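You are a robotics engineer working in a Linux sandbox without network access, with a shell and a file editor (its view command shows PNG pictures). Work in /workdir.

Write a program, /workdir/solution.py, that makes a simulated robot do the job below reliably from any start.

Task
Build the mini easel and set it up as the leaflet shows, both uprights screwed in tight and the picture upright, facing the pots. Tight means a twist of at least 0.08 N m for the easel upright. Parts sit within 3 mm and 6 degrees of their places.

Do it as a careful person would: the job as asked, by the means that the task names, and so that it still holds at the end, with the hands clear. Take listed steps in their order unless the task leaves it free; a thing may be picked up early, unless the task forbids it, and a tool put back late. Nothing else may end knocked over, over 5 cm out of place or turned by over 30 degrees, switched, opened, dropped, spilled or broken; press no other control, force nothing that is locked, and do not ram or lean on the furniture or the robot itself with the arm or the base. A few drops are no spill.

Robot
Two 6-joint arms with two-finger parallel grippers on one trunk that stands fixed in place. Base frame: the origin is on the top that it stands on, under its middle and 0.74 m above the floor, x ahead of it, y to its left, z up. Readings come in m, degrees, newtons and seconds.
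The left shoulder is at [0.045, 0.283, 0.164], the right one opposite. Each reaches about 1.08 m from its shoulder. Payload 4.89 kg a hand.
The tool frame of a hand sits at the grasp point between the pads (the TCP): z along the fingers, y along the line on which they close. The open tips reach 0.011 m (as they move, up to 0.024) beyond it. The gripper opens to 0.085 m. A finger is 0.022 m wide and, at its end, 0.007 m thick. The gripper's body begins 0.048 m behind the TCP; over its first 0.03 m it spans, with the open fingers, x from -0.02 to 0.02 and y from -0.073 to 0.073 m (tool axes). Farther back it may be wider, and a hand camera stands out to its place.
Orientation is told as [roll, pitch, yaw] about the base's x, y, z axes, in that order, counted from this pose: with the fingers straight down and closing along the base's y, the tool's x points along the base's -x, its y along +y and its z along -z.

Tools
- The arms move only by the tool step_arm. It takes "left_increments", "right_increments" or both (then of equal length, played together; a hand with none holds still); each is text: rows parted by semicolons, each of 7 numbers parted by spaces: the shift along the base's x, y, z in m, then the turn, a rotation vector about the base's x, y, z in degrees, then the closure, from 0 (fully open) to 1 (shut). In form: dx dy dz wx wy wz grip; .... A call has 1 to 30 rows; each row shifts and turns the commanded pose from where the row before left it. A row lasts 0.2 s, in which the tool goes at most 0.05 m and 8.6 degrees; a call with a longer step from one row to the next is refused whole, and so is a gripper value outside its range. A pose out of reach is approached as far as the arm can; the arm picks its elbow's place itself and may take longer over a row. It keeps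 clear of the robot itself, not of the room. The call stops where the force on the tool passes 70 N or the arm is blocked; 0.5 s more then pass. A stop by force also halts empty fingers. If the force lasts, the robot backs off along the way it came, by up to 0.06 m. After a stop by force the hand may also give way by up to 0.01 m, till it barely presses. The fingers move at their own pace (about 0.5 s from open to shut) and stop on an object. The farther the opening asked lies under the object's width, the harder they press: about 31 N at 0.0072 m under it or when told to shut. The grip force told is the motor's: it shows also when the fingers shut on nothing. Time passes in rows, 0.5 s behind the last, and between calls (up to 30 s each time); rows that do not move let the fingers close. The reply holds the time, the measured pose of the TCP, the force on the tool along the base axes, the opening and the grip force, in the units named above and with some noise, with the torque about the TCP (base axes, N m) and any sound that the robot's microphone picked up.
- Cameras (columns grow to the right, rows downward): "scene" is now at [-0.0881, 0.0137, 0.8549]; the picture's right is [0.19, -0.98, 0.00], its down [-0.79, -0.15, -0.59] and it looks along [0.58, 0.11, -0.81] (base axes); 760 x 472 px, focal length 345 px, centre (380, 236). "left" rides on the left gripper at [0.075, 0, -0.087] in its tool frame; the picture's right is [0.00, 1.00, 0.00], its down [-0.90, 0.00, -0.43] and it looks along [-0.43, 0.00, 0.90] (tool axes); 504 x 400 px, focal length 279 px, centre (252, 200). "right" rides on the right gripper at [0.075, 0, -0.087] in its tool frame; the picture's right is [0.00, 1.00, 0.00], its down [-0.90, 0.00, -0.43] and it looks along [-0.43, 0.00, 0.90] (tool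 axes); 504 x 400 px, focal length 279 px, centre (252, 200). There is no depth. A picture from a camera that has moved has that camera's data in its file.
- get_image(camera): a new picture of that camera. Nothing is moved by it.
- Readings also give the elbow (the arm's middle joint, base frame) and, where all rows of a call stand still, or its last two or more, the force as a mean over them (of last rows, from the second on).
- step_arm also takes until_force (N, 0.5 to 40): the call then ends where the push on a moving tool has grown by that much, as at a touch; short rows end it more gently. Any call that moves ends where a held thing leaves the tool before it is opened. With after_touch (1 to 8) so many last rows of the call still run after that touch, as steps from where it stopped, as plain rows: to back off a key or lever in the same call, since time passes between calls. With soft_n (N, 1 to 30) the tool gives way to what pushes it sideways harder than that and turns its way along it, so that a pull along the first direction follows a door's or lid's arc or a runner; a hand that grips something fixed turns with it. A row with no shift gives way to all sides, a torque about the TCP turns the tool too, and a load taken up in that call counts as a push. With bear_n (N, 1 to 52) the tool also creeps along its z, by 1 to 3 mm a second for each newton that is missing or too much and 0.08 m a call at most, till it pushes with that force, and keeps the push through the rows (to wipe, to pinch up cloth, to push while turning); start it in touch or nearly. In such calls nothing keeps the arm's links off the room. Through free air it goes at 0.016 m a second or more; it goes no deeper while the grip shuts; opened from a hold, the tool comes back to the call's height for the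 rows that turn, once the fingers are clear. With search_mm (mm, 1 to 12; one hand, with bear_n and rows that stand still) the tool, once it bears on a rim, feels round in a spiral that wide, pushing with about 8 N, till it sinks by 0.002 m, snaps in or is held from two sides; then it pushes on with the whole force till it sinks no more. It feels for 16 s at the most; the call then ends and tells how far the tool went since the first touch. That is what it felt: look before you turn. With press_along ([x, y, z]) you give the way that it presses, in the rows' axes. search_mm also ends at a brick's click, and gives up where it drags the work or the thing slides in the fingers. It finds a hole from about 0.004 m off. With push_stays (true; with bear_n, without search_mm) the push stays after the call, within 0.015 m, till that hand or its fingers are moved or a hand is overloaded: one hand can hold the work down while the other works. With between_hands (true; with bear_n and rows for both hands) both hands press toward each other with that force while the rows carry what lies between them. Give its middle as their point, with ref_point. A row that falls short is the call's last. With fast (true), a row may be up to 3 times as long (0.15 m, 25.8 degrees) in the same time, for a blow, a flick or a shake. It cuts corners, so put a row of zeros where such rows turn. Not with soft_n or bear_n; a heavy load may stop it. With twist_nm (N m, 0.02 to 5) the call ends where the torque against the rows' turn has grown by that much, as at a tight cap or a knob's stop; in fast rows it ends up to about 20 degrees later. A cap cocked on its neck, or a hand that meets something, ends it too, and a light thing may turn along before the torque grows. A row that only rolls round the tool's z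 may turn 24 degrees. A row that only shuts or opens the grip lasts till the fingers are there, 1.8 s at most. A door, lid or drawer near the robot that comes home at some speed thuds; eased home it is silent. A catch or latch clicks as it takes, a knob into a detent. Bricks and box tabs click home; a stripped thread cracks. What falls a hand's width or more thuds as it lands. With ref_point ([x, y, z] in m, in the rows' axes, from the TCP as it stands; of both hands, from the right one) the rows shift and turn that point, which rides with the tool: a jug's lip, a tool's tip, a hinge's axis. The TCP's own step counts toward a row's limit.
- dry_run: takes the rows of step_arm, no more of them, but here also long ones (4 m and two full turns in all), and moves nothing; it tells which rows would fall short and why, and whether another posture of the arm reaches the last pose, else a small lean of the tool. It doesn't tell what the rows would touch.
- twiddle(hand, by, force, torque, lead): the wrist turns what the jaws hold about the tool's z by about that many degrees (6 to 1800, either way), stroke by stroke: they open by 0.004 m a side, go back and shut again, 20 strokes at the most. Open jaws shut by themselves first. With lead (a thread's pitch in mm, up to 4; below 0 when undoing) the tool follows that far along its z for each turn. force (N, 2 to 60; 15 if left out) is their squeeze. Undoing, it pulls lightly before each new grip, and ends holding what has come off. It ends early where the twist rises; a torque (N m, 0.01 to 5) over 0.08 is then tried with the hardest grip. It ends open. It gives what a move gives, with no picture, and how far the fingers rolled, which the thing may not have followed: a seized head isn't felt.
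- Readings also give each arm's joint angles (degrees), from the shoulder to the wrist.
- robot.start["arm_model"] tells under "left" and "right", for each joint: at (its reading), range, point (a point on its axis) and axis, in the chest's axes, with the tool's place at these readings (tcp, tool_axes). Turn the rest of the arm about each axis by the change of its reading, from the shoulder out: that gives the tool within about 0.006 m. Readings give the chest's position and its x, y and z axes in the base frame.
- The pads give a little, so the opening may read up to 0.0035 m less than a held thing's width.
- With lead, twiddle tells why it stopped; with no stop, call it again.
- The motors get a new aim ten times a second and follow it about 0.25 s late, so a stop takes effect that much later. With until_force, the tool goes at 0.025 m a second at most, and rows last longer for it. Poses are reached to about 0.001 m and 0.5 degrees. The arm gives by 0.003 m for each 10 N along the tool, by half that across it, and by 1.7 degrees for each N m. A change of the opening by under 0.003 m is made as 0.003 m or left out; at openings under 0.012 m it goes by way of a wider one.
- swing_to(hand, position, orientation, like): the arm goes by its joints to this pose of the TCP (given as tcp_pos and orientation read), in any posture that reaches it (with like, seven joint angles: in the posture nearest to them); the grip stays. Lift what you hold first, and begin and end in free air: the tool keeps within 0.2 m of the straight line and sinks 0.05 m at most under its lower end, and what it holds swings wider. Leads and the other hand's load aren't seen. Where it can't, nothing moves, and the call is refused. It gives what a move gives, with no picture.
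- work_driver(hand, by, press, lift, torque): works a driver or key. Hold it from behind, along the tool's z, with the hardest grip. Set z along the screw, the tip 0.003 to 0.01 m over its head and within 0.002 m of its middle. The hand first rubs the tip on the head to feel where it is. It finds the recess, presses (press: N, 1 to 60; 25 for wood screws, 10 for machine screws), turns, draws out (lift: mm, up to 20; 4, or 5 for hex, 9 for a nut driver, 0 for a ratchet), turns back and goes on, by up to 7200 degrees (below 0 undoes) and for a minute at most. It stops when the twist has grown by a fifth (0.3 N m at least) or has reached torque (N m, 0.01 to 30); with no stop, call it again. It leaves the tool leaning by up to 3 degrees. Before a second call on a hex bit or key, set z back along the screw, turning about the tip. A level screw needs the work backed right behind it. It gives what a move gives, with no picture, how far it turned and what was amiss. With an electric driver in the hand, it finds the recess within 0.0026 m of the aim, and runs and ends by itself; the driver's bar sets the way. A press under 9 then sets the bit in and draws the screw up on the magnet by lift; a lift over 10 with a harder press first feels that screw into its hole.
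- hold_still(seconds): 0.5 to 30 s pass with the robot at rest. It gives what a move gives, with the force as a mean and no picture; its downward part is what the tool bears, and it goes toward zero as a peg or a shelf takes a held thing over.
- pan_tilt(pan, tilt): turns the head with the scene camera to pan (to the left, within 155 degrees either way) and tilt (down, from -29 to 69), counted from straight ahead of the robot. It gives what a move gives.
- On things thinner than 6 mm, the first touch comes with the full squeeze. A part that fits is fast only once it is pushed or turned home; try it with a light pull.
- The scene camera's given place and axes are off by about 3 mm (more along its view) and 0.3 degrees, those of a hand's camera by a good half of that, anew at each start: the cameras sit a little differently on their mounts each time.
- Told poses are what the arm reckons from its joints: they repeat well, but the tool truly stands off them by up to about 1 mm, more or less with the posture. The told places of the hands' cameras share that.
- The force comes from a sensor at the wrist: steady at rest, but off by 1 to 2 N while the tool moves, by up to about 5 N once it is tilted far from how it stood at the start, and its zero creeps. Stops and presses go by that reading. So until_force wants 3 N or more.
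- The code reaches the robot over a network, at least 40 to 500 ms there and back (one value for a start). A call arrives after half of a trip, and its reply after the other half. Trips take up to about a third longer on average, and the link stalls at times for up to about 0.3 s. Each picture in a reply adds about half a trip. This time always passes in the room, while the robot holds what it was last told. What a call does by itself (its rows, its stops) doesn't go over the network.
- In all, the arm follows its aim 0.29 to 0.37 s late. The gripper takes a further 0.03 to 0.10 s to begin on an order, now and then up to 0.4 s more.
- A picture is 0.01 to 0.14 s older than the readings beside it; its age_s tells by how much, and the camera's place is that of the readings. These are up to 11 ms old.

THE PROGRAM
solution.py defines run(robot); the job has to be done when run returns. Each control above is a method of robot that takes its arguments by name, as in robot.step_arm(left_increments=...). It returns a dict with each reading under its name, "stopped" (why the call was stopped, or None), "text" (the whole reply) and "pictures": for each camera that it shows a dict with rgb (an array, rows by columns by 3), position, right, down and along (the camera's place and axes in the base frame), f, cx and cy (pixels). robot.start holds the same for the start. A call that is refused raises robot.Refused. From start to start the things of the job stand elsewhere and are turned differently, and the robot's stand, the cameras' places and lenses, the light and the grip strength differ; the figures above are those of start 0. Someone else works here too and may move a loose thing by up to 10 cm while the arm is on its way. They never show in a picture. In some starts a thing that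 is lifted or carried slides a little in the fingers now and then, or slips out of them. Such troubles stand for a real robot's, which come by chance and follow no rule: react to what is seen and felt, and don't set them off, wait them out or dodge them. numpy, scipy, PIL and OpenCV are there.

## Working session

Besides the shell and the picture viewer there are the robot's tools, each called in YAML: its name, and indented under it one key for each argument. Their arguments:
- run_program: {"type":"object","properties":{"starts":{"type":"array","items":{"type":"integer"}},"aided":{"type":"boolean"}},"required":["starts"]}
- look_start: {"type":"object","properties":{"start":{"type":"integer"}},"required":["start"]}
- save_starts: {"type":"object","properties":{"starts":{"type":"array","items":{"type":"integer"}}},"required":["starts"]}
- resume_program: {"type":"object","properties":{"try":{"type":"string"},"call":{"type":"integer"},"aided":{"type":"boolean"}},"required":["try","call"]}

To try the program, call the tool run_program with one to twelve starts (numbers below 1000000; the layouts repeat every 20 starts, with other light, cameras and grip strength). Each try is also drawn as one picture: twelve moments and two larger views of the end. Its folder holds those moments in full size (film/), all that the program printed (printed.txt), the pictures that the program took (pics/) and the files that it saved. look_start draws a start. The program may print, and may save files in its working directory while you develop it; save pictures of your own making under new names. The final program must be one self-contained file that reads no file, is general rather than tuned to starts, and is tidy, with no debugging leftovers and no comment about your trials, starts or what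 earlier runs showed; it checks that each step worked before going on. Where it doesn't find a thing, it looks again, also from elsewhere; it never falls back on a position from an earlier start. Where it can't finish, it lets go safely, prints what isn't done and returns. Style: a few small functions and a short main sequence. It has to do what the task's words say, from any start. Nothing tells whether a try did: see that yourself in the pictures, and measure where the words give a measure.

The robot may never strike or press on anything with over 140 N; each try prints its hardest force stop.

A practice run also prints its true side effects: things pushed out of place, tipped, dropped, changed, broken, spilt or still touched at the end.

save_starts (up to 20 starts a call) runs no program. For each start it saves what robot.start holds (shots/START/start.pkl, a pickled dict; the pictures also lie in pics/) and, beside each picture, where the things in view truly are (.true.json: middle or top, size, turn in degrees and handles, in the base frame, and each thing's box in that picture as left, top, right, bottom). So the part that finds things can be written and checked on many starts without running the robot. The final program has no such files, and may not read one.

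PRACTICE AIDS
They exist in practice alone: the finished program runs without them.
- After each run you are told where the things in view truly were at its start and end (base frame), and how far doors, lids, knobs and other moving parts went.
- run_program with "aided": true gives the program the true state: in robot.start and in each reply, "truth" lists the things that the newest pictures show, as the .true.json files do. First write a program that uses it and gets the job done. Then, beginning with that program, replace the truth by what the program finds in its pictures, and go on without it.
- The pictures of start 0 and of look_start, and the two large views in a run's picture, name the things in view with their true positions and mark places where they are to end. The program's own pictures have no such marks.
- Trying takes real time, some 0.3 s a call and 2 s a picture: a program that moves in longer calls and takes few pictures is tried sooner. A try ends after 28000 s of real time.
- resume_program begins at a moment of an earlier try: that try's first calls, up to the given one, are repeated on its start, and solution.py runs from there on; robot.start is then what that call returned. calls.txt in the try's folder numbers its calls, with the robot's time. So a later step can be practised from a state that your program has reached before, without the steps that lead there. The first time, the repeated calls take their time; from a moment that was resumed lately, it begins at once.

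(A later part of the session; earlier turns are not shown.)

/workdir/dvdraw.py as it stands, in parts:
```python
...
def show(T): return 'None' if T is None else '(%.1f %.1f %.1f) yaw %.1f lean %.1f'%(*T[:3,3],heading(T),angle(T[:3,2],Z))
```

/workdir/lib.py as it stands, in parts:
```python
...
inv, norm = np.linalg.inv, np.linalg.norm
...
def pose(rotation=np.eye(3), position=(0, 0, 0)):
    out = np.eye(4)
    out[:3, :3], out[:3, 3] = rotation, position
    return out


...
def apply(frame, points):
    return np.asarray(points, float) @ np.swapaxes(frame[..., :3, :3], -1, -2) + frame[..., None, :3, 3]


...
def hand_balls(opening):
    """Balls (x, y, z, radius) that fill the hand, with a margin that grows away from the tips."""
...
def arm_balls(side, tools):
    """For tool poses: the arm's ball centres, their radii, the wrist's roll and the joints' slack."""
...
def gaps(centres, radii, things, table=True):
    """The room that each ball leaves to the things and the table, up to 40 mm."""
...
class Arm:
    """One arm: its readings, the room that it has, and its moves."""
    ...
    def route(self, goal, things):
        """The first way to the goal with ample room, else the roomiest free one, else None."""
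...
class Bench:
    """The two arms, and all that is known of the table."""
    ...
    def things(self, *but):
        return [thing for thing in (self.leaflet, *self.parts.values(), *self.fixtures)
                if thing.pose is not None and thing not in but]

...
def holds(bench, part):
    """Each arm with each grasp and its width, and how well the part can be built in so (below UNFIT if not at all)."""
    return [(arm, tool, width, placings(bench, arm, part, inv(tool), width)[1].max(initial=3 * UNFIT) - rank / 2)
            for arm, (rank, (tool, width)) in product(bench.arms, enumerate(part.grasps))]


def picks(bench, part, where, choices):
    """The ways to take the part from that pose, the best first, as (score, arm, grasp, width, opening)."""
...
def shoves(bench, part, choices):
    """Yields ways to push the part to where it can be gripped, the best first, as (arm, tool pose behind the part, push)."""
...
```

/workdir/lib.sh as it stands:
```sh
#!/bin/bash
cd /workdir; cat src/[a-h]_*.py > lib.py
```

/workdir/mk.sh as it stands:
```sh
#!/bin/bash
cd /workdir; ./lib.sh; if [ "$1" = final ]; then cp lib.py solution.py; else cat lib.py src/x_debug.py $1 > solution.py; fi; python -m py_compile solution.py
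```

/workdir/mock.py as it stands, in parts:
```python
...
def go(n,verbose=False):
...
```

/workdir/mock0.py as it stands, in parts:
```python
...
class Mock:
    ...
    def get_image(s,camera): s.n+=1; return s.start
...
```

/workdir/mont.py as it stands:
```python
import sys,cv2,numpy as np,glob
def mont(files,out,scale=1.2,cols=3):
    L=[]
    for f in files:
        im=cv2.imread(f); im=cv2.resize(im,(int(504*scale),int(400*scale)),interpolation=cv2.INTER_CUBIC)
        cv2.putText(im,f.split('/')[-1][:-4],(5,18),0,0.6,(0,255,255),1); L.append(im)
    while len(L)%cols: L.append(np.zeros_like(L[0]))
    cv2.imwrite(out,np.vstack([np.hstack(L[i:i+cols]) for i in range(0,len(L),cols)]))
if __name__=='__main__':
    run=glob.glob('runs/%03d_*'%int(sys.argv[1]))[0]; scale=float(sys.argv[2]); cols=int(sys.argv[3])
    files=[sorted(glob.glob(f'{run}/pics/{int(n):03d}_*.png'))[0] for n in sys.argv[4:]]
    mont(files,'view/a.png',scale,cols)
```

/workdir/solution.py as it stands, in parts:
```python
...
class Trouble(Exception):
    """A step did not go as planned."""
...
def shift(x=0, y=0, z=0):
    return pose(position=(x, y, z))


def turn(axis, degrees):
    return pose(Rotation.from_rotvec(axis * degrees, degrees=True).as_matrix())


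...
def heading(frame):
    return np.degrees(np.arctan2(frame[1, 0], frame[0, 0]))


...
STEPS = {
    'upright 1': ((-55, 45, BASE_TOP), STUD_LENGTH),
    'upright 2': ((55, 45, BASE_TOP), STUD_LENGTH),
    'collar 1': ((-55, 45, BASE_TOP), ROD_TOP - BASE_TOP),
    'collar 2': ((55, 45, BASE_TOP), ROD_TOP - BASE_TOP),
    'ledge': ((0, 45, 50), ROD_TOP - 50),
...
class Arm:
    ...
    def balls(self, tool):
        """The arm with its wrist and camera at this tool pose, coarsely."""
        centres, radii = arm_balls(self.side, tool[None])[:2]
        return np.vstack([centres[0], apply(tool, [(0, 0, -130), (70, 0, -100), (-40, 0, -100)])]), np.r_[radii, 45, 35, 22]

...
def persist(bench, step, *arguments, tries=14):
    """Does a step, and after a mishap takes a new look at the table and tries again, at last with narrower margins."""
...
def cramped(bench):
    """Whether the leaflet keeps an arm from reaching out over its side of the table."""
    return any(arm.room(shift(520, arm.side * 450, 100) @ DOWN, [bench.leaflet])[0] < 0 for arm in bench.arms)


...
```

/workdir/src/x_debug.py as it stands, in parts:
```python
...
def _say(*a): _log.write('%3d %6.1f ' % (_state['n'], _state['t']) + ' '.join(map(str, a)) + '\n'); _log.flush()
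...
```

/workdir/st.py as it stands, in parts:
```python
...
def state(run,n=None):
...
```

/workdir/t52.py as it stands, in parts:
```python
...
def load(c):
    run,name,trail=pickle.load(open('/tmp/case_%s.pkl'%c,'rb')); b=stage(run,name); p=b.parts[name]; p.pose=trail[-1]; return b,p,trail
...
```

View /workdir/runs/033_start342/film.png

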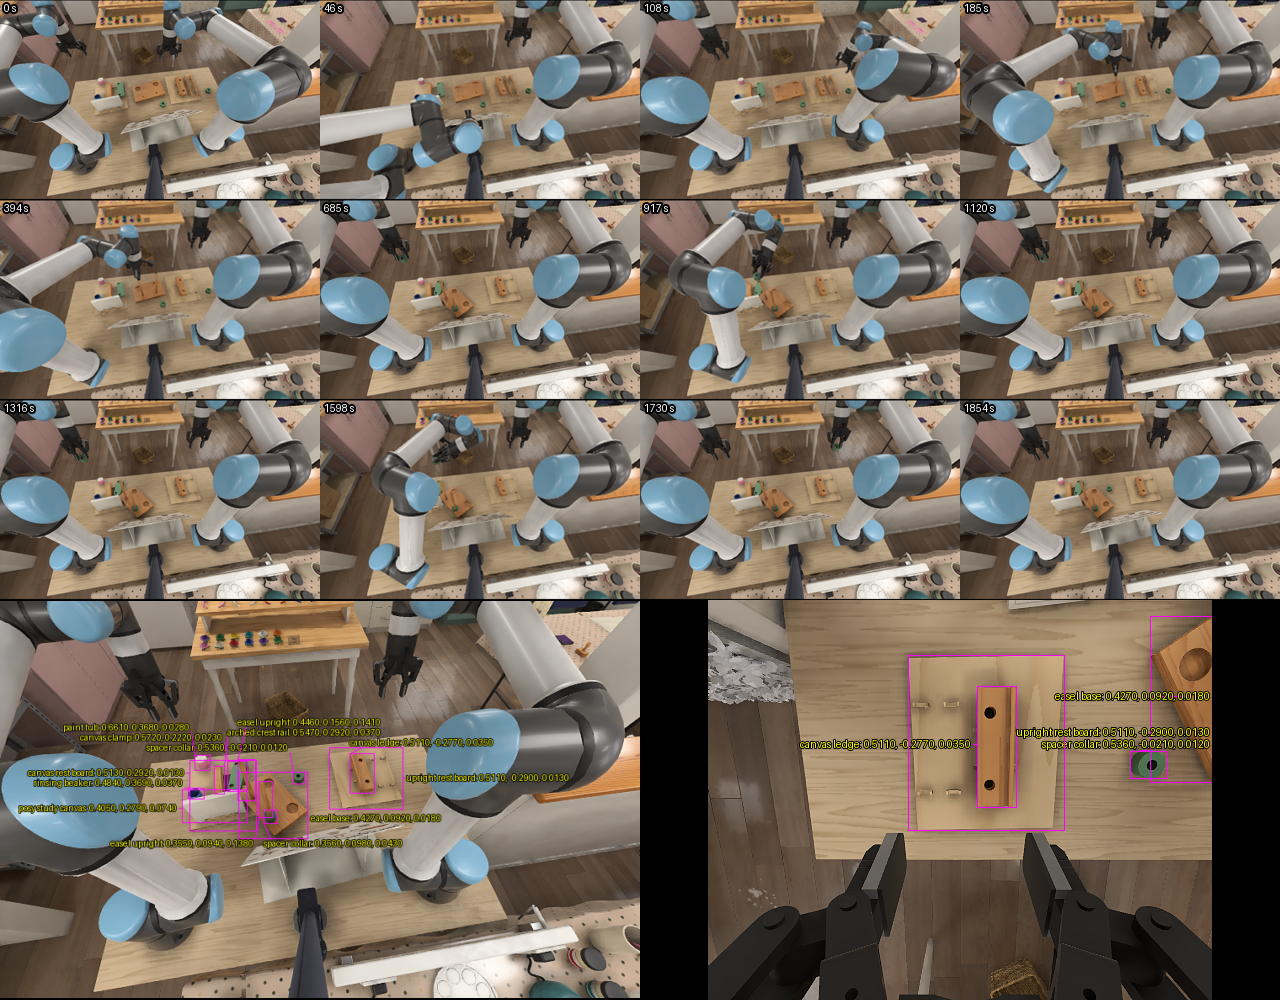

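```bash
cd /workdir; python3 - <<'E'
from mont import mont
import glob,json
r='runs/033_start342/pics/'
N=(171,173,183,185,187,190,192,196,204,206,207,208)
mont([glob.glob(r+'%d_*.png'%n)[0] for n in N],'view/a.png',0.85,4)
for n in N: j=json.load(open(glob.glob(r+'%d_*.json'%n)[0])); print(n,j['position'],j['along'])
r='runs/033_start341/pics/'
mont([glob.glob(r+'%d_*.png'%n)[0] for n in (280,282,284,287,293,297,299,301,304,321,338,295)],'view/b.png',0.85,4)
E
sed -n 172,204p runs/033_start342/calls.txt | awk '{printf "%s %s %s; ",$1,$2,substr($4,1,4)}'; echo;  sed -n 272,310p runs/033_start341/calls.txt | awk '{printf "%s %s %s; ",$1,$2,substr($4,1,4)}'
```

```text
171 [0.6299, -0.2088, 0.4365] [-0.4614, 0.1784, -0.869]
173 [0.507, -0.0883, 0.4161] [-0.4473, 0.1767, -0.8767]
183 [0.4719, -0.1597, 0.1955] [0.0051, 0.2521, -0.9676]
185 [0.5463, -0.1177, 0.1953] [-0.2155, 0.1281, -0.968]
187 [0.2933, -0.1072, 0.1746] [0.6474, -0.0041, -0.7621]
190 [0.48, -0.1694, 0.2428] [-0.2086, 0.1247, -0.97]
192 [0.4125, -0.0401, 0.1745] [-0.3276, -0.5586, -0.7619]
196 [0.3747, -0.1487, 0.2132] [-0.0114, 0.4913, -0.8709]
204 [0.6139, 0.1703, 0.4413] [-0.4538, -0.1964, -0.8693]
206 [0.486, 0.3304, 0.4792] [0.2326, -0.0007, -0.9725]
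207 [0.4872, -0.3315, 0.479] [0.2317, 0.0027, -0.9728]
208 [-0.0921, -0.0102, 0.8497] [0.5208, -0.0776, -0.8501]
172 683.9 get_; 173 684.6 get_; 174 691.7 step; 175 692.1 get_; 176 695.2 step; 177 695.7 get_; 178 699.4 step; 179 701.4 step; 180 703.0 step; 181 704.9 step; 182 707.4 step; 183 707.9 get_; 184 710.9 step; 185 711.4 get_; 186 715.0 step; 187 716.9 step; 188 718.5 step; 189 720.4 step; 190 723.0 step; 191 723.5 get_; 192 726.5 step; 193 727.0 get_; 194 730.7 step; 195 732.6 step; 196 734.3 step; 197 736.2 step; 198 738.8 step; 199 739.2 get_; 200 742.3 step; 201 742.7 get_; 202 746.4 step; 203 748.2 step; 204 750.0 step; 
272 891.6 get_; 273 891.7 get_; 274 891.8 get_; 275 895.8 step; 276 895.9 get_; 277 902.7 step; 278 902.8 get_; 279 908.2 step; 280 908.3 get_; 281 942.6 step; 282 942.6 get_; 283 944.1 step; 284 947.1 step; 285 948.1 step; 286 950.2 step; 287 953.9 step; 288 953.9 get_; 289 954.0 get_; 290 954.1 get_; 291 958.2 step; 292 958.3 get_; 293 965.1 step; 294 965.1 get_; 295 970.6 step; 296 970.6 get_; 297 1005.7 step; 298 1005.8 get_; 299 1007.2 step; 300 1010.3 step; 301 1011.3 step; 302 1013.4 step; 303 1017.0 step; 304 1017.1 get_; 305 1017.2 get_; 306 1017.3 get_; 307 1021.5 step; 308 1021.6 get_; 309 1028.4 step; 310 1028.5 get_; 
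```

View /workdir/view/a.png

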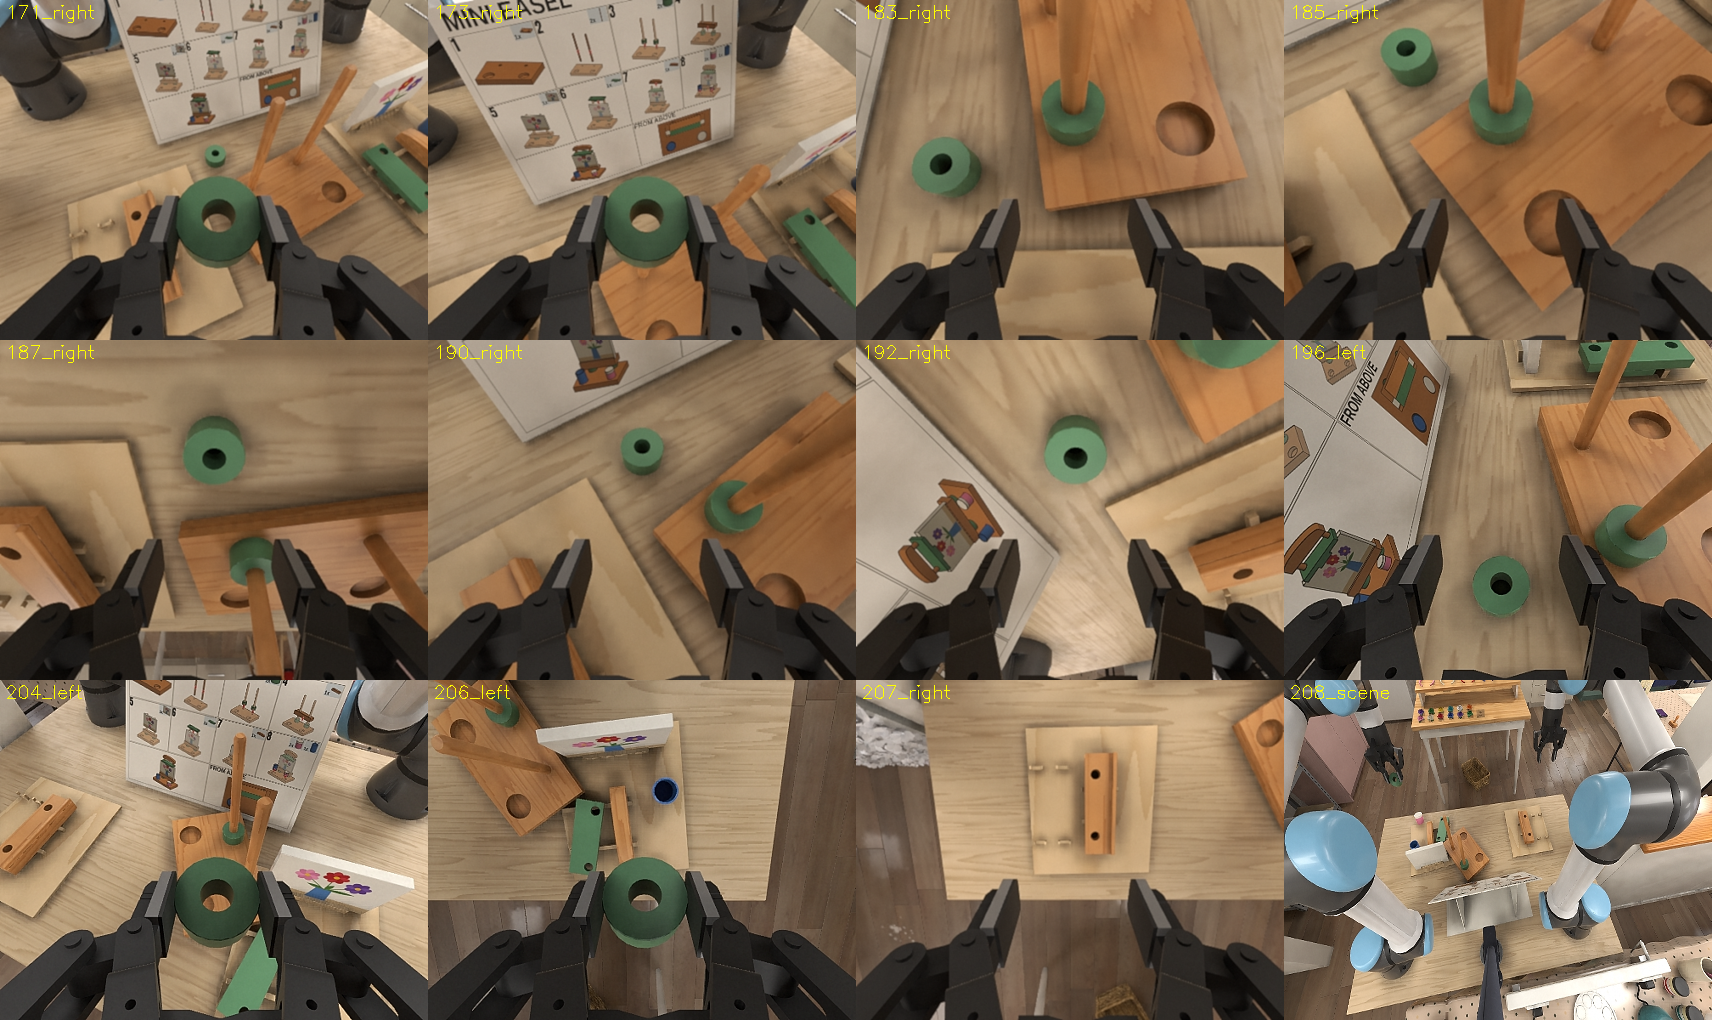

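View /workdir/view/b.png

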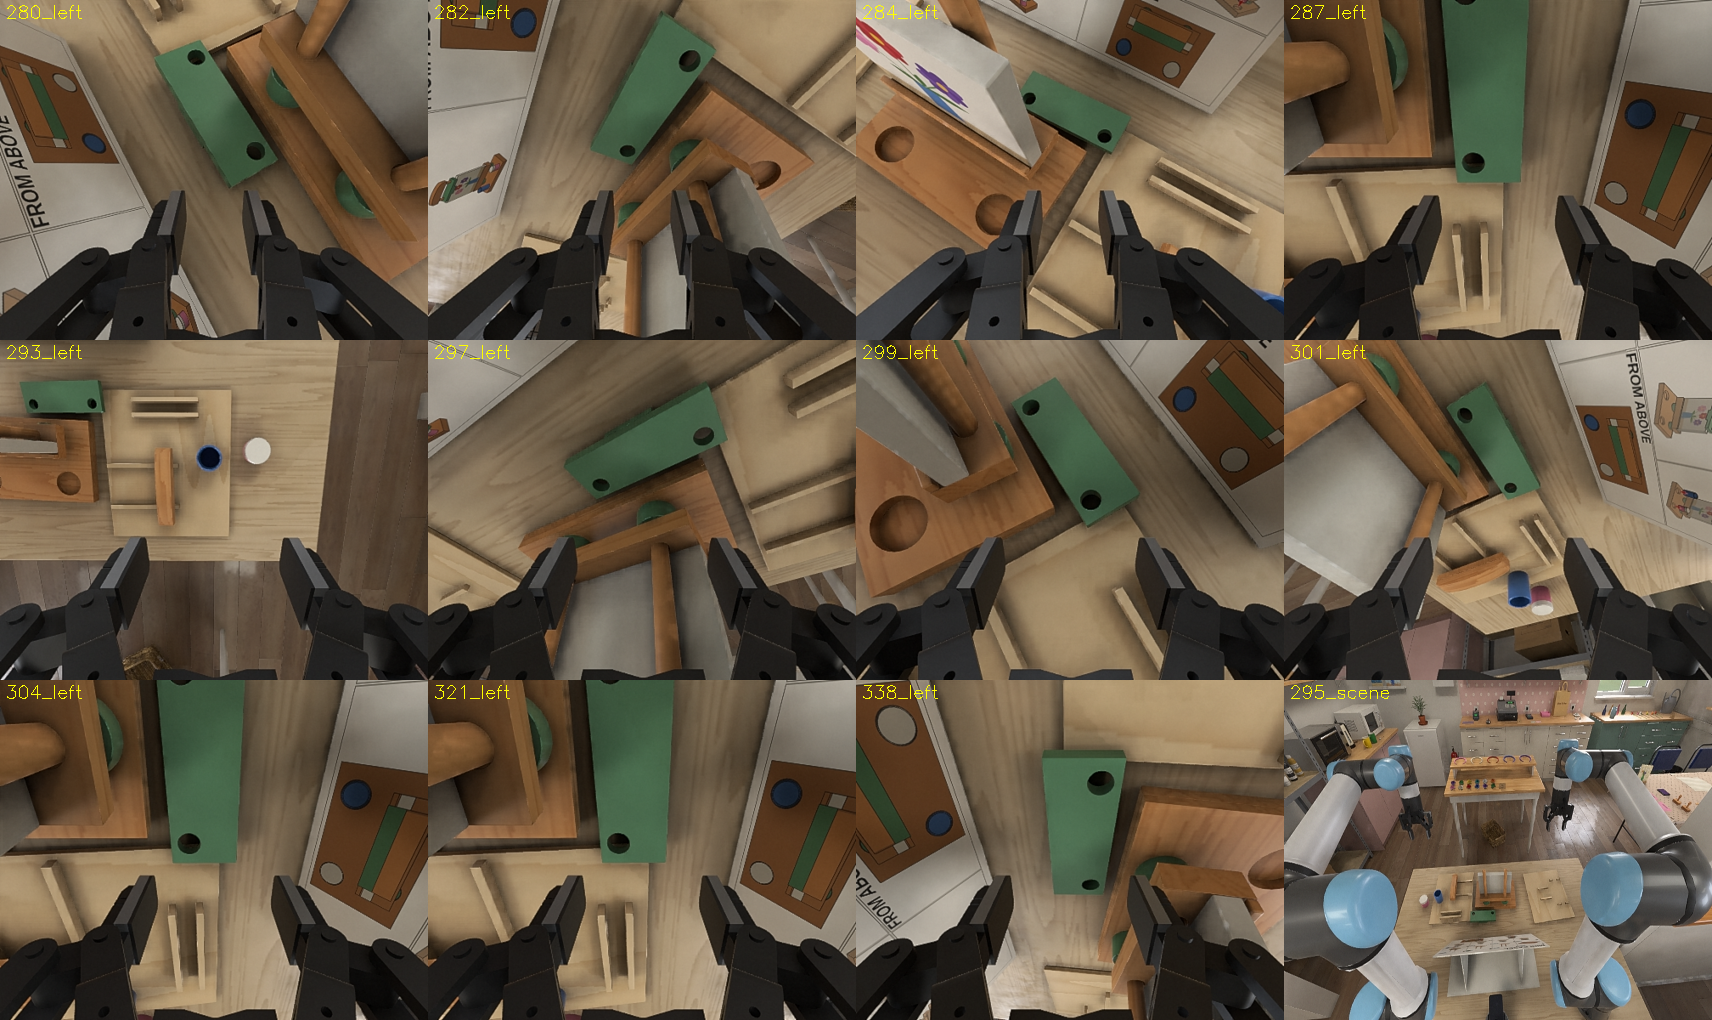

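```bash
cd /workdir; cat > t64.py <<'E'
"""route of collar 2 in the mock"""
import mock,sys,io,contextlib
from mock import *
TR=S.Arm.travel
def travel(s,goal,things):
    if s.held and s.held.name=='collar 2' or s.name=='left' and B[0].parts['collar 1'] in B[0].seated and B[0].parts['collar 2'] not in B[0].seated:
        P=s.route(goal,things)
        if P is not None:
            P=np.concatenate([s.pose[None],P]); rods=[t for t in things if 'upright' in t.name]
            c,r,roll,slack=S.arm_balls(s.side,P); h=S.hand_balls(round(s.width if not s.held else 44))
            print(s.name,'held' if s.held else '',len(P))
            for i in range(0,len(P),2):
                g=S.gaps(c[i],r,rods,table=False); gh=S.gaps(apply(P[i],h[:,:3]),h[:,3],rods,table=False)
                print('  ',P[i,:3,3].round(),P[i,:3,2].round(2),'roll %.0f slack %.0f link %.0f(%d) hand %.0f'%(roll[i],slack[i],g.min(),g.argmin(),gh.min()),h[gh.argmin()].round() if gh.min()<39 else '')
    if B[0].parts['collar 2'] in B[0].seated: sys.exit()
    return TR(s,goal,things)
S.Arm.travel=travel; B=[]; INIT=S.Bench.__init__
def init(s,r): INIT(s,r); B.append(s)
S.Bench.__init__=init
go(2)
E
python3 t64.py 2>&1 | head -70; sed -n 160,172p runs/033_start342/calls.txt | awk '{printf "%s %s %s; ",$1,$2,substr($4,1,4)}'
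```

```text
left  25
   [541. 330. 379.] [-0.21 -0.   -0.98] roll 5 slack 67 link 40(0) hand 40 
   [530. 300. 372.] [-0.25  0.03 -0.97] roll 7 slack 66 link 40(0) hand 40 
   [507. 240. 358.] [-0.33  0.12 -0.94] roll 11 slack 64 link 40(0) hand 40 
   [485. 180. 345.] [-0.37  0.24 -0.9 ] roll 14 slack 61 link 40(0) hand 40 
   [462. 120. 331.] [-0.37  0.38 -0.85] roll 17 slack 58 link 40(0) hand 40 
   [440.  60. 318.] [-0.31  0.53 -0.79] roll 19 slack 53 link 40(0) hand 40 
   [417.   0. 304.] [-0.21  0.66 -0.72] roll 22 slack 40 link 40(0) hand 36 [-11.  38.  19.   1.]
   [395. -60. 290.] [-0.06  0.76 -0.65] roll 24 slack 26 link 40(0) hand 40 
   [ 376. -110.  279.] [ 0.1   0.8  -0.59] roll 25 slack 15 link 40(0) hand 40 
   [ 372. -120.  265.] [ 0.13  0.81 -0.57] roll 25 slack 15 link 40(0) hand 40 
   [ 372. -120.  205.] [ 0.13  0.81 -0.57] roll 25 slack 26 link 40(0) hand 40 
   [ 372. -120.  133.] [ 0.13  0.81 -0.57] roll 25 slack 36 link 40(0) hand 40 
   [ 372. -120.   97.] [ 0.13  0.81 -0.57] roll 25 slack 36 link 40(0) hand 40 
left held 30
   [ 372. -120.   97.] [ 0.13  0.81 -0.57] roll 25 slack 36 link 40(0) hand 40 
   [ 372. -120.  136.] [ 0.13  0.81 -0.57] roll 25 slack 36 link 40(0) hand 40 
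   [ 372. -120.  214.] [ 0.13  0.81 -0.57] roll 25 slack 24 link 40(0) hand 40 
   [ 372. -120.  253.] [ 0.13  0.81 -0.57] roll 25 slack 17 link 40(0) hand 40 
   [381. -97. 261.] [ 0.03  0.8  -0.59] roll 23 slack 19 link 40(0) hand 40 
   [398. -51. 278.] [-0.17  0.76 -0.63] roll 18 slack 24 link 40(0) hand 34 [-20.  54. -32.   3.]
   [415.  -5. 295.] [-0.33  0.67 -0.67] roll 13 slack 31 link 40(0) hand 30 [-11.  30.  22.   1.]
   [432.  41. 312.] [-0.46  0.54 -0.7 ] roll 9 slack 37 link 40(0) hand 40 
   [449.  88. 329.] [-0.55  0.39 -0.74] roll 4 slack 44 link 40(0) hand 40 
   [466. 134. 346.] [-0.6   0.23 -0.77] roll -1 slack 50 link 40(0) hand 40 
   [483. 180. 363.] [-0.6   0.08 -0.8 ] roll -7 slack 54 link 40(0) hand 40 
   [492. 203. 371.] [-0.58  0.   -0.81] roll -10 slack 56 link 40(0) hand 40 
   [511. 194. 362.] [-0.63 -0.05 -0.77] roll -12 slack 48 link 40(0) hand 40 
   [550. 177. 343.] [-0.71 -0.19 -0.68] roll -15 slack 35 link 40(0) hand 40 
   [582. 162. 328.] [-0.74 -0.32 -0.59] roll -17 slack 26 link 40(0) hand 40 
left held 8
   [588. 159. 325.] [-0.74 -0.35 -0.57] roll -17 slack 24 link 40(0) hand 40 
   [564. 135. 320.] [-0.74 -0.35 -0.57] roll -19 slack 33 link 40(0) hand 40 
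   [516.  87. 312.] [-0.74 -0.35 -0.57] roll -22 slack 40 link 40(0) hand 40 
   [476.  47. 304.] [-0.74 -0.35 -0.57] roll -25 slack 37 link 40(0) hand 36 [-11. -22.  22.   1.]
left  13
   [468.  39. 315.] [-0.74 -0.35 -0.57] roll -26 slack 36 link 40(0) hand 40 
   [481.  47. 286.] [-0.71 -0.35 -0.62] roll -28 slack 37 link 40(0) hand 29 [-11. -29.  19.   1.]
   [507.  62. 228.] [-0.64 -0.34 -0.69] roll -31 slack 40 link 40(0) hand 36 [ 11. -29.  19.   1.]
   [529.  75. 179.] [-0.57 -0.32 -0.75] roll -34 slack 42 link 40(0) hand 40 
   [534.  78. 160.] [-0.56 -0.32 -0.77] roll -34 slack 43 link 40(0) hand 40 
   [534.  78. 110.] [-0.56 -0.32 -0.77] roll -34 slack 43 link 40(0) hand 40 
   [534.  78.  80.] [-0.56 -0.32 -0.77] roll -34 slack 43 link 40(0) hand 40 
left  41
   [534.  78.  80.] [-0.56 -0.32 -0.77] roll -34 slack 43 link 40(0) hand 40 
   [534.  78. 117.] [-0.56 -0.32 -0.77] roll -34 slack 43 link 40(0) hand 40 
   [534.  78. 192.] [-0.56 -0.32 -0.77] roll -34 slack 43 link 40(0) hand 40 
   [534.  78. 267.] [-0.56 -0.32 -0.77] roll -34 slack 43 link 40(0) hand 40 
   [534.  78. 305.] [-0.56 -0.32 -0.77] roll -34 slack 43 link 40(0) hand 40 
   [526.  74. 305.] [-0.59 -0.25 -0.77] roll -29 slack 46 link 40(0) hand 40 
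   [511.  65. 305.] [-0.64 -0.08 -0.77] roll -20 slack 46 link 40(0) hand 40 
   [495.  56. 305.] [-0.64  0.08 -0.77] roll -11 slack 39 link 40(0) hand 40 
   [480.  47. 305.] [-0.59  0.25 -0.77] roll -3 slack 36 link 40(0) hand 34 [-11. -29.  19.   1.]
   [464.  38. 305.] [-0.51  0.39 -0.77] roll 5 slack 36 link 40(0) hand 37 [-11. -29.  19.   1.]
   [449.  29. 305.] [-0.39  0.51 -0.77] roll 13 slack 39 link 40(0) hand 36 [-11.  29.  19.   1.]
   [433.  20. 305.] [-0.25  0.59 -0.77] roll 21 slack 45 link 40(0) hand 34 [-11.  29.  19.   1.]
   [418.  11. 305.] [-0.08  0.64 -0.77] roll 31 slack 45 link 40(0) hand 34 [-11.  36.  19.   1.]
   [403.   2. 305.] [ 0.08  0.64 -0.77] roll 41 slack 39 link 40(0) hand 40 
   [387.  -7. 305.] [ 0.25  0.59 -0.77] roll 53 slack 34 link 40(0) hand 40 
   [372. -15. 305.] [ 0.39  0.51 -0.77] roll 67 slack 30 link 40(0) hand 40 
   [356. -24. 305.] [ 0.51  0.39 -0.77] roll 82 slack 28 link 40(0) hand 40 
   [349. -29. 305.] [ 0.56  0.32 -0.77] roll 91 slack 28 link 40(0) hand 40 
   [349. -29. 266.] [ 0.56  0.32 -0.77] roll 91 slack 28 link 40(0) hand 40 
   [349. -29. 190.] [ 0.56  0.32 -0.77] roll 91 slack 28 link 40(0) hand 40 
   [349. -29. 151.] [ 0.56  0.32 -0.77] roll 91 slack 28 link 40(0) hand 40 
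160 650.6 step; 161 653.1 step; 162 653.5 get_; 163 655.5 step; 164 659.2 step; 165 661.3 step; 166 663.7 step; 167 674.2 step; 168 678.9 step; 169 679.3 get_; 170 682.8 step; 171 683.2 get_; 172 683.9 get_; 
```

```bash
cd /workdir; cp solution.py old/solution_run033.py; cat > src/y_probe.py <<'E'

# ---- practice: watch the carry of collar 2, stop early
class _Stop(Exception): pass
_play = Arm.play; _seen = {'missed': 0, 'carries': 0}
def _watch(self, poses, **guards):
    b = _state['bench']
    if b and abs(b.base.pose[1, 3] + 12) < 6 and abs(heading(b.base.pose) - 100) < 5 and b.parts['collar 1'] in b.seated and self.name == 'left' and len(poses) > 8 and not guards:
        for k in range(0, len(poses), 6):
            _play(self, poses[k:k + 6]); r = self.robot.r.get_image(camera='scene')
            _say('   watch', k, len(poses), self.pose[:3, 3], self.pose[:3, 2] * 10, 'want', poses[min(k + 5, len(poses) - 1), :3, 3], 'elbow', 1000 * np.array(r.get('left_elbow', [0, 0, 0])), self.balls(self.pose)[0][22],
                 r.get('left_joint angles'), [(1000 * np.array(u['centre']), u.get('yaw')) for u in r.get('truth', []) if 'base' in u['name']])
        if self.held: raise _Stop
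        return
    return _play(self, poses, **guards)
Arm.play = _watch
_init2 = Trouble.__init__
def _trouble2(self, *a):
    _init2(self, *a)
    if 'missed' in str(a) or 'easel is not' in str(a): raise _Stop
Trouble.__init__ = _trouble2
def build(bench):
    leaflet_place, moved = bench.leaflet.pose, cramped(bench)
    if moved: persist(bench, slide_leaflet, bench, shift(max(leaflet_place[0, 3], 200)) @ turn(Z, 90))
    for arm in bench.arms: persist(bench, bench.calibrate, arm)
    for name in list(STEPS)[:7]: persist(bench, install, bench, bench.parts[name])
E
./mk.sh src/y_probe.py
```

```text
(no output)
```

run_program:
  starts: [341,342]
  aided: true

```text
start 341: the program ran to its end; ended at 829 s after 259 calls; force stops 0; side effects: none; picture: runs/034_start341/film.png
truly, at the start (base frame, m): easel base middle [0.507, -0.022, 0.013], turned 88.0 degrees; spacer collar middle [0.58, -0.237, 0.021], turned 103.0 degrees; spacer collar middle [0.494, -0.23, 0.021], turned -144.0 degrees; canvas ledge middle [0.484, -0.332, 0.035], turned -177.0 degrees; posy study canvas middle [0.407, 0.24, 0.074], turned 90.0 degrees; canvas clamp middle [0.389, 0.055, 0.009], turned -90.0 degrees; arched crest rail middle [0.55, 0.237, 0.037], turned 180.0 degrees; rinsing beaker middle [0.495, 0.32, 0.037], turned 90.0 degrees; paint tub middle [0.483, 0.405, 0.023], turned -168.0 degrees; easel upright middle [0.491, -0.446, 0.025], turned 93.0 degrees; easel upright middle [0.488, -0.398, 0.025], turned 93.0 degrees; upright rest board middle [0.485, -0.345, 0.013], turned 93.0 degrees; canvas rest board middle [0.515, 0.24, 0.013], turned 90.0 degrees; mini easel leaflet middle [0.201, -0.096, 0.133], turned 97.0 degrees
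truly, at the end (base frame, m): easel base middle [0.503, -0.02, 0.013], turned 86.0 degrees; spacer collar middle [0.455, -0.073, 0.038], turned 21.0 degrees; spacer collar middle [0.463, 0.037, 0.038], turned 124.0 degrees; canvas ledge middle [0.468, -0.018, 0.066], turned 86.0 degrees; posy study canvas middle [0.477, -0.018, 0.137], turned 86.0 degrees; canvas clamp middle [0.389, 0.055, 0.009], turned -90.0 degrees; rinsing beaker middle [0.495, 0.32, 0.037], turned 90.0 degrees; paint tub middle [0.483, 0.405, 0.023], turned -168.0 degrees; easel upright middle [0.455, -0.072, 0.134], turned 112.0 degrees; easel upright middle [0.462, 0.038, 0.134], turned 112.0 degrees; canvas rest board middle [0.515, 0.24, 0.013], turned 90.0 degrees; mini easel leaflet middle [0.197, 0.006, 0.133], turned 90.0 degrees; upright rest board middle [0.485, -0.345, 0.013], turned 93.0 degrees
CRASH ('the fingers missed the %s' % thing.name)
          ~~~~~~~^^^^^^^^^^^^^^^^^^^^^^^^^^^^^^^^^^^^^^^^^^
  File "solution.py", line 1618, in _trouble2
    if 'missed' in str(a) or 'easel is not' in str(a): raise _Stop
                                                       ^^^^^^^^^^^
<run_path>._Stop

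calls 259 time 828.7 cpu 148

start 342: the program ran to its end; ended at 689 s after 192 calls; force stops 0; side effects: te collar1 is still touched; picture: runs/034_start342/film.png
truly, at the start (base frame, m): easel base middle [0.512, -0.012, 0.013], turned 100.0 degrees; spacer collar middle [0.444, -0.495, 0.012], turned 30.0 degrees; spacer collar middle [0.374, -0.109, 0.012], turned 96.0 degrees; canvas ledge middle [0.511, -0.277, 0.035], turned -179.0 degrees; posy study canvas middle [0.403, 0.279, 0.074], turned 96.0 degrees; canvas clamp middle [0.554, 0.207, 0.023], turned 6.0 degrees; arched crest rail middle [0.546, 0.29, 0.037], turned -174.0 degrees; rinsing beaker middle [0.483, 0.367, 0.037], turned 96.0 degrees; paint tub middle [0.659, 0.366, 0.029], turned -132.0 degrees; easel upright middle [0.513, -0.391, 0.025], turned 91.0 degrees; easel upright middle [0.512, -0.343, 0.025], turned 91.0 degrees; upright rest board middle [0.511, -0.29, 0.013], turned 91.0 degrees; canvas rest board middle [0.511, 0.289, 0.013], turned 96.0 degrees; mini easel leaflet middle [0.191, -0.06, 0.133], turned 98.0 degrees
truly, at the end (base frame, m): easel base middle [0.45, 0.046, 0.018], turned 60.0 degrees; spacer collar middle [0.383, 0.02, 0.04], turned -35.0 degrees; spacer collar middle [0.573, 0.153, 0.31], turned -134.0 degrees; canvas ledge middle [0.511, -0.277, 0.035], turned -179.0 degrees; posy study canvas middle [0.403, 0.279, 0.074], turned 96.0 degrees; canvas clamp middle [0.554, 0.207, 0.023], turned 6.0 degrees; arched crest rail middle [0.546, 0.29, 0.037], turned -174.0 degrees; rinsing beaker middle [0.483, 0.367, 0.037], turned 96.0 degrees; paint tub middle [0.659, 0.366, 0.029], turned -132.0 degrees; easel upright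 middle [0.381, 0.016, 0.136], turned 79.0 degrees; easel upright middle [0.435, 0.112, 0.141], turned 80.0 degrees; canvas rest board middle [0.511, 0.289, 0.013], turned 96.0 degrees; upright rest board middle [0.511, -0.29, 0.013], turned 91.0 degrees
CRASH m.travel(goal, self.things()) for goal in islice(roomy, 6))
               ~~~~~~~~~~^^^^^^^^^^^^^^^^^^^^^
  File "solution.py", line 576, in travel
    stopped = self.play(poses)
  File "solution.py", line 1611, in _watch
    if self.held: raise _Stop
                  ^^^^^^^^^^^
<run_path>._Stop

calls 178 time 688.6 cpu 61
```

```bash
cd /workdir; grep -E "watch|TROUBLE|close_in|fetch" runs/034_start342/log.txt | tail -26 | cut -c1-260; echo; grep -v -E " refine | spot " runs/034_start341/log.txt | tail -12 | cut -c1-230; grep "refine clamp" runs/034_start341/log.txt | tail -40 | sort -k9 -n -r | head -3 | cut -c1-200
```

```text
163  645.0    watch 18 36 [ 361.2 -118.6  292.9] [ 1.3  4.9 -8.6] want [ 361.5 -118.6  292.5] elbow [0 0 0] [170.3 238.5 532.2] None [(array([510., -11.,  13.]), 99.0)]
164  647.9 step l _watch<<genexpr><fetch 6  [ 363.1 -118.8  140.5] [  -1.3   31.6 -106.9] F [0.5 1.4 0.2] op 62.4 
164  647.9    watch 24 36 [ 363.1 -118.8  140.5] [ 1.3  5.1 -8.5] want [ 362.4 -118.8  140.6] elbow [0 0 0] [185.4 214.9 514.6] None [(array([510., -11.,  13.]), 99.0)]
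165  650.9 step l _watch<<genexpr><fetch 6  [ 373.8 -120.8   97.1] [ -0.1  55.2 -89.2] F [0.  2.2 0.2] op 62.4 
165  650.9    watch 30 36 [ 373.8 -120.8   97.1] [-0.1  8.2 -5.7] want [ 374.2 -121.    97.4] elbow [0 0 0] [243.3 122.6 406.1] None [(array([510., -11.,  13.]), 99.0)]
167  654.0 step l _watch<line<close_in<fetch 3  [ 374.7 -119.7   76.8] [  0.3  55.  -89.3] F [-0.4  2.8 -0.1] op 62.4 
168  657.8 step l _watch<close_in<fetch 9 {'until_force': 7} [ 375.1 -119.6   26.6] [  0.3  55.  -89.2] F [-0.1  2.4 -0.1] op 62.4 
169  660.0 step l _watch<fingers<take<close_in<fetch 1  [ 375.1 -119.6   26.7] [  0.3  55.  -89.3] F [-0.1  2.5 -0.2] op 43.7 
170  662.4 step l _watch<line<fetch 7  [ 375.3 -119.5   96.9] [  0.3  55.  -89.2] F [ 0.1  2.6 -0.2] op 43.7 
171  667.7 step l _watch<<genexpr> 6  [ 375.5 -119.2  232.1] [  0.3  55.  -89.3] F [ 0.2  2.3 -0.2] op 43.7 
171  667.7    watch 0 48 [ 375.5 -119.2  232.1] [-0.   8.2 -5.7] want [ 375.3 -119.5  231.9] elbow [0 0 0] [236.4 133.8 424.1] None [(array([510., -11.,  13.]), 99.0)]
172  670.6 step l _watch<<genexpr> 6  [418.   66.9 232.3] [   0.1   31.9 -117.2] F [-1.4 -2.   2.2] op 43.2 
172  670.6    watch 6 48 [418.   66.9 232.3] [ 2.4  4.7 -8.5] want [418.9  67.8 231.9] elbow [0 0 0] [105.4 367.5 583.4] None [(array([507., -10.,  13.]), 98.0)]
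173  673.5 step l _watch<<genexpr> 6  [471.4 294.3 231.4] [   0.     4.8 -150. ] F [ 0.5  0.1 -0.3] op 42.7 
173  673.5    watch 12 48 [471.4 294.3 231.4] [  0.7   0.4 -10. ] want [471.3 292.5 231.9] elbow [0 0 0] [-19.7 413.4 581.5] None [(array([450.,  46.,  18.]), 60.0)]
174  676.7 step l _watch<<genexpr> 6  [492.7 309.9 242.6] [  -0.4    6.2 -135.3] F [ 0.9  0.3 -0.1] op 42.7 
174  676.7    watch 18 48 [492.7 309.9 242.6] [ 0.7  0.8 -9.9] want [492.4 310.3 242.6] elbow [0 0 0] [ -2.4 412.4 584.4] None [(array([450.,  46.,  18.]), 60.0)]
175  679.6 step l _watch<<genexpr> 6  [517.3 270.3 264.4] [  0.3  19.  -93.5] F [0.4 0.6 0.2] op 40.8 
175  679.6    watch 24 48 [517.3 270.3 264.4] [ 0.3  3.2 -9.5] want [517.1 270.9 264. ] elbow [0 0 0] [ 65.  411.8 588.9] None [(array([450.,  46.,  18.]), 60.0)]
176  682.6 step l _watch<<genexpr> 6  [541.2 231.4 285.3] [  0.3  31.9 -51.6] F [-0.5  1.4  0. ] op 40.8 
176  682.6    watch 30 48 [541.2 231.4 285.3] [-3.2  4.2 -8.5] want [541.9 231.5 285.4] elbow [0 0 0] [188.9 378.  566.8] None [(array([450.,  46.,  18.]), 60.0)]
177  685.7 step l _watch<<genexpr> 6  [566.7 192.  306.8] [  0.   44.5 -10.2] F [-2.1  0.6  0.4] op 40.8 
177  685.7    watch 36 48 [566.7 192.  306.8] [-6.9  1.2 -7.1] want [566.6 192.1 306.8] elbow [0 0 0] [302.3 369.  509.5] None [(array([450.,  46.,  18.]), 60.0)]
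178  688.6 step l _watch<<genexpr> 6  [587.3 159.2 325.4] [ 0.3 54.9 24.4] F [-2.5 -0.1  0.6] op 40.8 
178  688.6    watch 42 48 [587.3 159.2 325.4] [-7.5 -3.3 -5.7] want [587.2 159.3 324.6] elbow [0 0 0] [326.1 395.7 494.6] None [(array([450.,  46.,  18.]), 60.0)]
  File "solution.py", line 1611, in _watch

    fetch(bench, part)
    ~~~~~^^^^^^^^^^^^^
  File "solution.py", line 1268, in fetch
    close_in(arm, part, tool, width, LIFT)
    ~~~~~~~~^^^^^^^^^^^^^^^^^^^^^^^^^^^^^^
  File "solution.py", line 1204, in close_in
    raise Trouble('the fingers missed the %s' % thing.name)
          ~~~~~~~^^^^^^^^^^^^^^^^^^^^^^^^^^^^^^^^^^^^^^^^^^
  File "solution.py", line 1618, in _trouble2
    if 'missed' in str(a) or 'easel is not' in str(a): raise _Stop
                                                       ^^^^^^^^^^^
<run_path>._Stop
253  786.8   refine clamp ['249_left', '251_left', '253_left'] 0.92 1.82 (400.5 55.2 6.5) y-89.8 l7.4 mark 0.50 err [ 0.3 -0.1  0.8]
253  786.8   refine clamp ['249_left', '251_left', '253_left'] 0.92 1.81 (400.5 55.2 6.6) y-89.8 l7.4 mark 0.50 err [ 0.3 -0.1  0.8]
253  786.8   refine clamp ['249_left', '251_left', '253_left'] 0.84 1.69 (401.9 54.3 18.4) y90.2 l172.4 mark 0.50 err [ 1.2 -0.6  8.7]
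```

```bash
cd /workdir; grep -E "^2(4[5-9]|5[0-9]) " runs/034_start341/log.txt | grep -v -E " refine | spot " | cut -c1-230; cat > t65.py <<'E'
from st import *
b,r,views,e=state('034.341'); p=b.parts['clamp']; b.seated=[b.parts[k] for k in list(STEPS)[:6]]
print('base',show(b.base.pose),'clamp',show(p.pose),'local',apply(inv(b.base.pose),apply(p.pose,p.solids[0].corners)).round(1).tolist())
print([ (t.name,show(t.pose)) for t in b.fixtures if t.name=='board'])
choices=holds(b,p)
for s,arm,tool,w,o in picks(b,p,p.pose,choices):
    T=p.pose@tool; h=hand_balls(round(o)); P=apply(T,h[:,:3])
    g={t.name:gaps(P,h[:,3],[t],table=False) for t in b.things(p)}; k=min(g,key=lambda k:g[k].min())
    print('%.0f'%s,arm.name,tool[:3,3].round(),'open',o,T[:3,3].round(1),k,'%.1f'%g[k].min(),h[g[k].argmin()].round(1),'base %.1f'%g['base'].min())
import time; t=time.time()
for arm,tool,push in islice(shoves(b,p,choices),6): print(arm.name,tool[:3,3].round(),tool[:3,2].round(2),push.round(),len(picks(b,p,shift(*push)@p.pose,choices)),'%.0fs'%(time.time()-t))
E
./lib.sh; python3 t65.py
```

```text
245  768.0 pic left
246  772.2 step l _watch<<genexpr> 17  [365.6 -83.4 254.1] [   0.2   39.7 -149.8] F [-0.2 -4.  -0.4] op 31.2 
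247  772.2 pic left
247  772.2   fit measure_easel base ['245_left', '247_left'] 0.94 1.42 (503.7 -20.8 -0.2) y86.2 l0.1 moved [-0.1 -0.2  0.1 -0.  -0.  -0. ] err [ 0.7 -0.8 -0.2] 
247  772.2   fit measure_easel base ['245_left', '247_left'] 0.94 1.42 (503.7 -20.8 -0.1) y86.2 l0.0 moved [-0.   0.   0.1 -0.   0.   0. ] err [ 0.7 -0.8 -0.1] 
247  772.2   fit confirm canvas ['245_left', '247_left'] 0.95 1.28 (477.7 -18.2 73.5) y86.2 l0.1 moved [ 0.2  0.9  1.7 -0.1 -0.  -0. ] err [ 0.7 -0.1  1.5] 
247  772.2   fit confirm canvas ['245_left', '247_left'] 0.95 1.28 (477.7 -18.2 73.5) y86.2 l0.1 moved [-0. -0.  0. -0. -0. -0.] err [ 0.7 -0.1  1.5] 
248  774.9 step l _watch<<genexpr> 6  [332.5 -44.2 106.2] [  -0.3   40.2 -120.3] F [ 0.5 -3.5  0. ] op 31.2 
249  774.9 pic left
250  780.4 step l _watch<<genexpr> 23  [385.4  60.2 161.9] [  0.4 -15.1 -60.3] F [ 0.3 -0.5  0.9] op 31.2 
251  780.4 pic left
252  786.8 step l _watch<<genexpr> 28  [520.2 129.4 177.5] [ 0.  40.2 30.4] F [2.1 2.9 3.9] op 31.2 
253  786.8 pic left
254  821.2 step l _watch<<genexpr><fetch 22  [390.7 103.8 104.7] [ 6.5 -4.2 90. ] F [0.8 0.3 1.4] op 69.2 
255  821.2 pic left
255  821.2   fit find_again clamp ['255_left'] 1.00 1.48 (400.5 54.3 6.5) y-89.8 l7.4 moved [-0.  -0.8 -0.1 -0.   0.  -0. ] err [ 0.3 -0.9  0.7] 
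255  821.2   fit find_again clamp ['255_left'] 1.00 1.48 (400.5 54.4 6.4) y-89.8 l7.4 moved [-0.   0.  -0.1 -0.   0.  -0. ] err [ 0.3 -0.9  0.6] 
256  822.7 step l _watch<line<close_in<fetch 3  [391.9 102.9  83.3] [ 6.5 -4.2 90. ] F [0.6 0.8 1.3] op 69.2 
257  825.8 step l _watch<close_in<fetch 9 {'until_force': 7} [392.5 101.9  42. ] [ 5.8 -3.6 90.6] F [0.3 0.5 2.8] op 69.2 STOP stopped in row 8 (left hand): the force on the tool changed 
258  826.7 step l _watch<fingers<close_in<fetch 1  [391.4 101.8  42.1] [ 6.  -3.6 90.6] F [1.3 0.8 1.4] op 69.2 
259  828.7 step l _watch<line<close_in<fetch 7  [390.4 103.9 103.9] [ 6.3 -4.1 89.9] F [1.  0.1 0.9] op 69.2 
259  828.7 TROUBLE the fingers missed the clamp
base (503.7 -20.8 -0.1) yaw 86.2 lean 0.0 clamp (400.5 54.4 6.4) yaw -89.8 lean 7.4 local [[136.9, 149.6, 15.5], [136.2, 148.2, 27.4], [140.8, 99.1, 9.9], [140.1, 97.7, 21.8], [-6.4, 139.7, 5.7], [-7.1, 138.3, 17.6], [-2.5, 89.1, 0.1], [-3.2, 87.8, 12.0]]
[('board', '(483.9 -340.4 0.0) yaw -176.6 lean 0.0'), ('board', '(410.6 238.6 0.0) yaw 89.7 lean 0.0')]
17 left [-50. -12.  23.] open 69 [391.5 102.5  34.3] base 2.7 [  3.7 -42.    4.2   1. ] base 2.7
17 left [-57. -12.  26.] open 69 [391.8 109.5  37.3] base 3.0 [ 11.  -42.   16.7   1. ] base 3.0
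16 left [-57. -12.  26.] open 61 [391.8 109.5  37.3] board 3.6 [-11.  -38.   18.8   1. ] base 7.1
14 left [-50. -12.  23.] open 61 [391.5 102.5  34.3] ledge 3.5 [ 19.5 -57.5 -43.9   4.4] base 6.4
left [399.  64.  47.] [ 0.  0. -1.] [-49. -49.   0.] 96 14s
left [399.  44.  47.] [ 0.  0. -1.] [-25.  25.   0.] 64 16s
right [399.  44.  47.] [ 0.  0. -1.] [-25.  25.   0.] 64 16s
left [399.  44.  47.] [ 0.  0. -1.] [-49.  49.   0.] 90 17s
right [399.  44.  47.] [ 0.  0. -1.] [-49.  49.   0.] 90 18s
left [399.  64.  47.] [ 0.  0. -1.] [-25. -25.   0.] 48 19s
```

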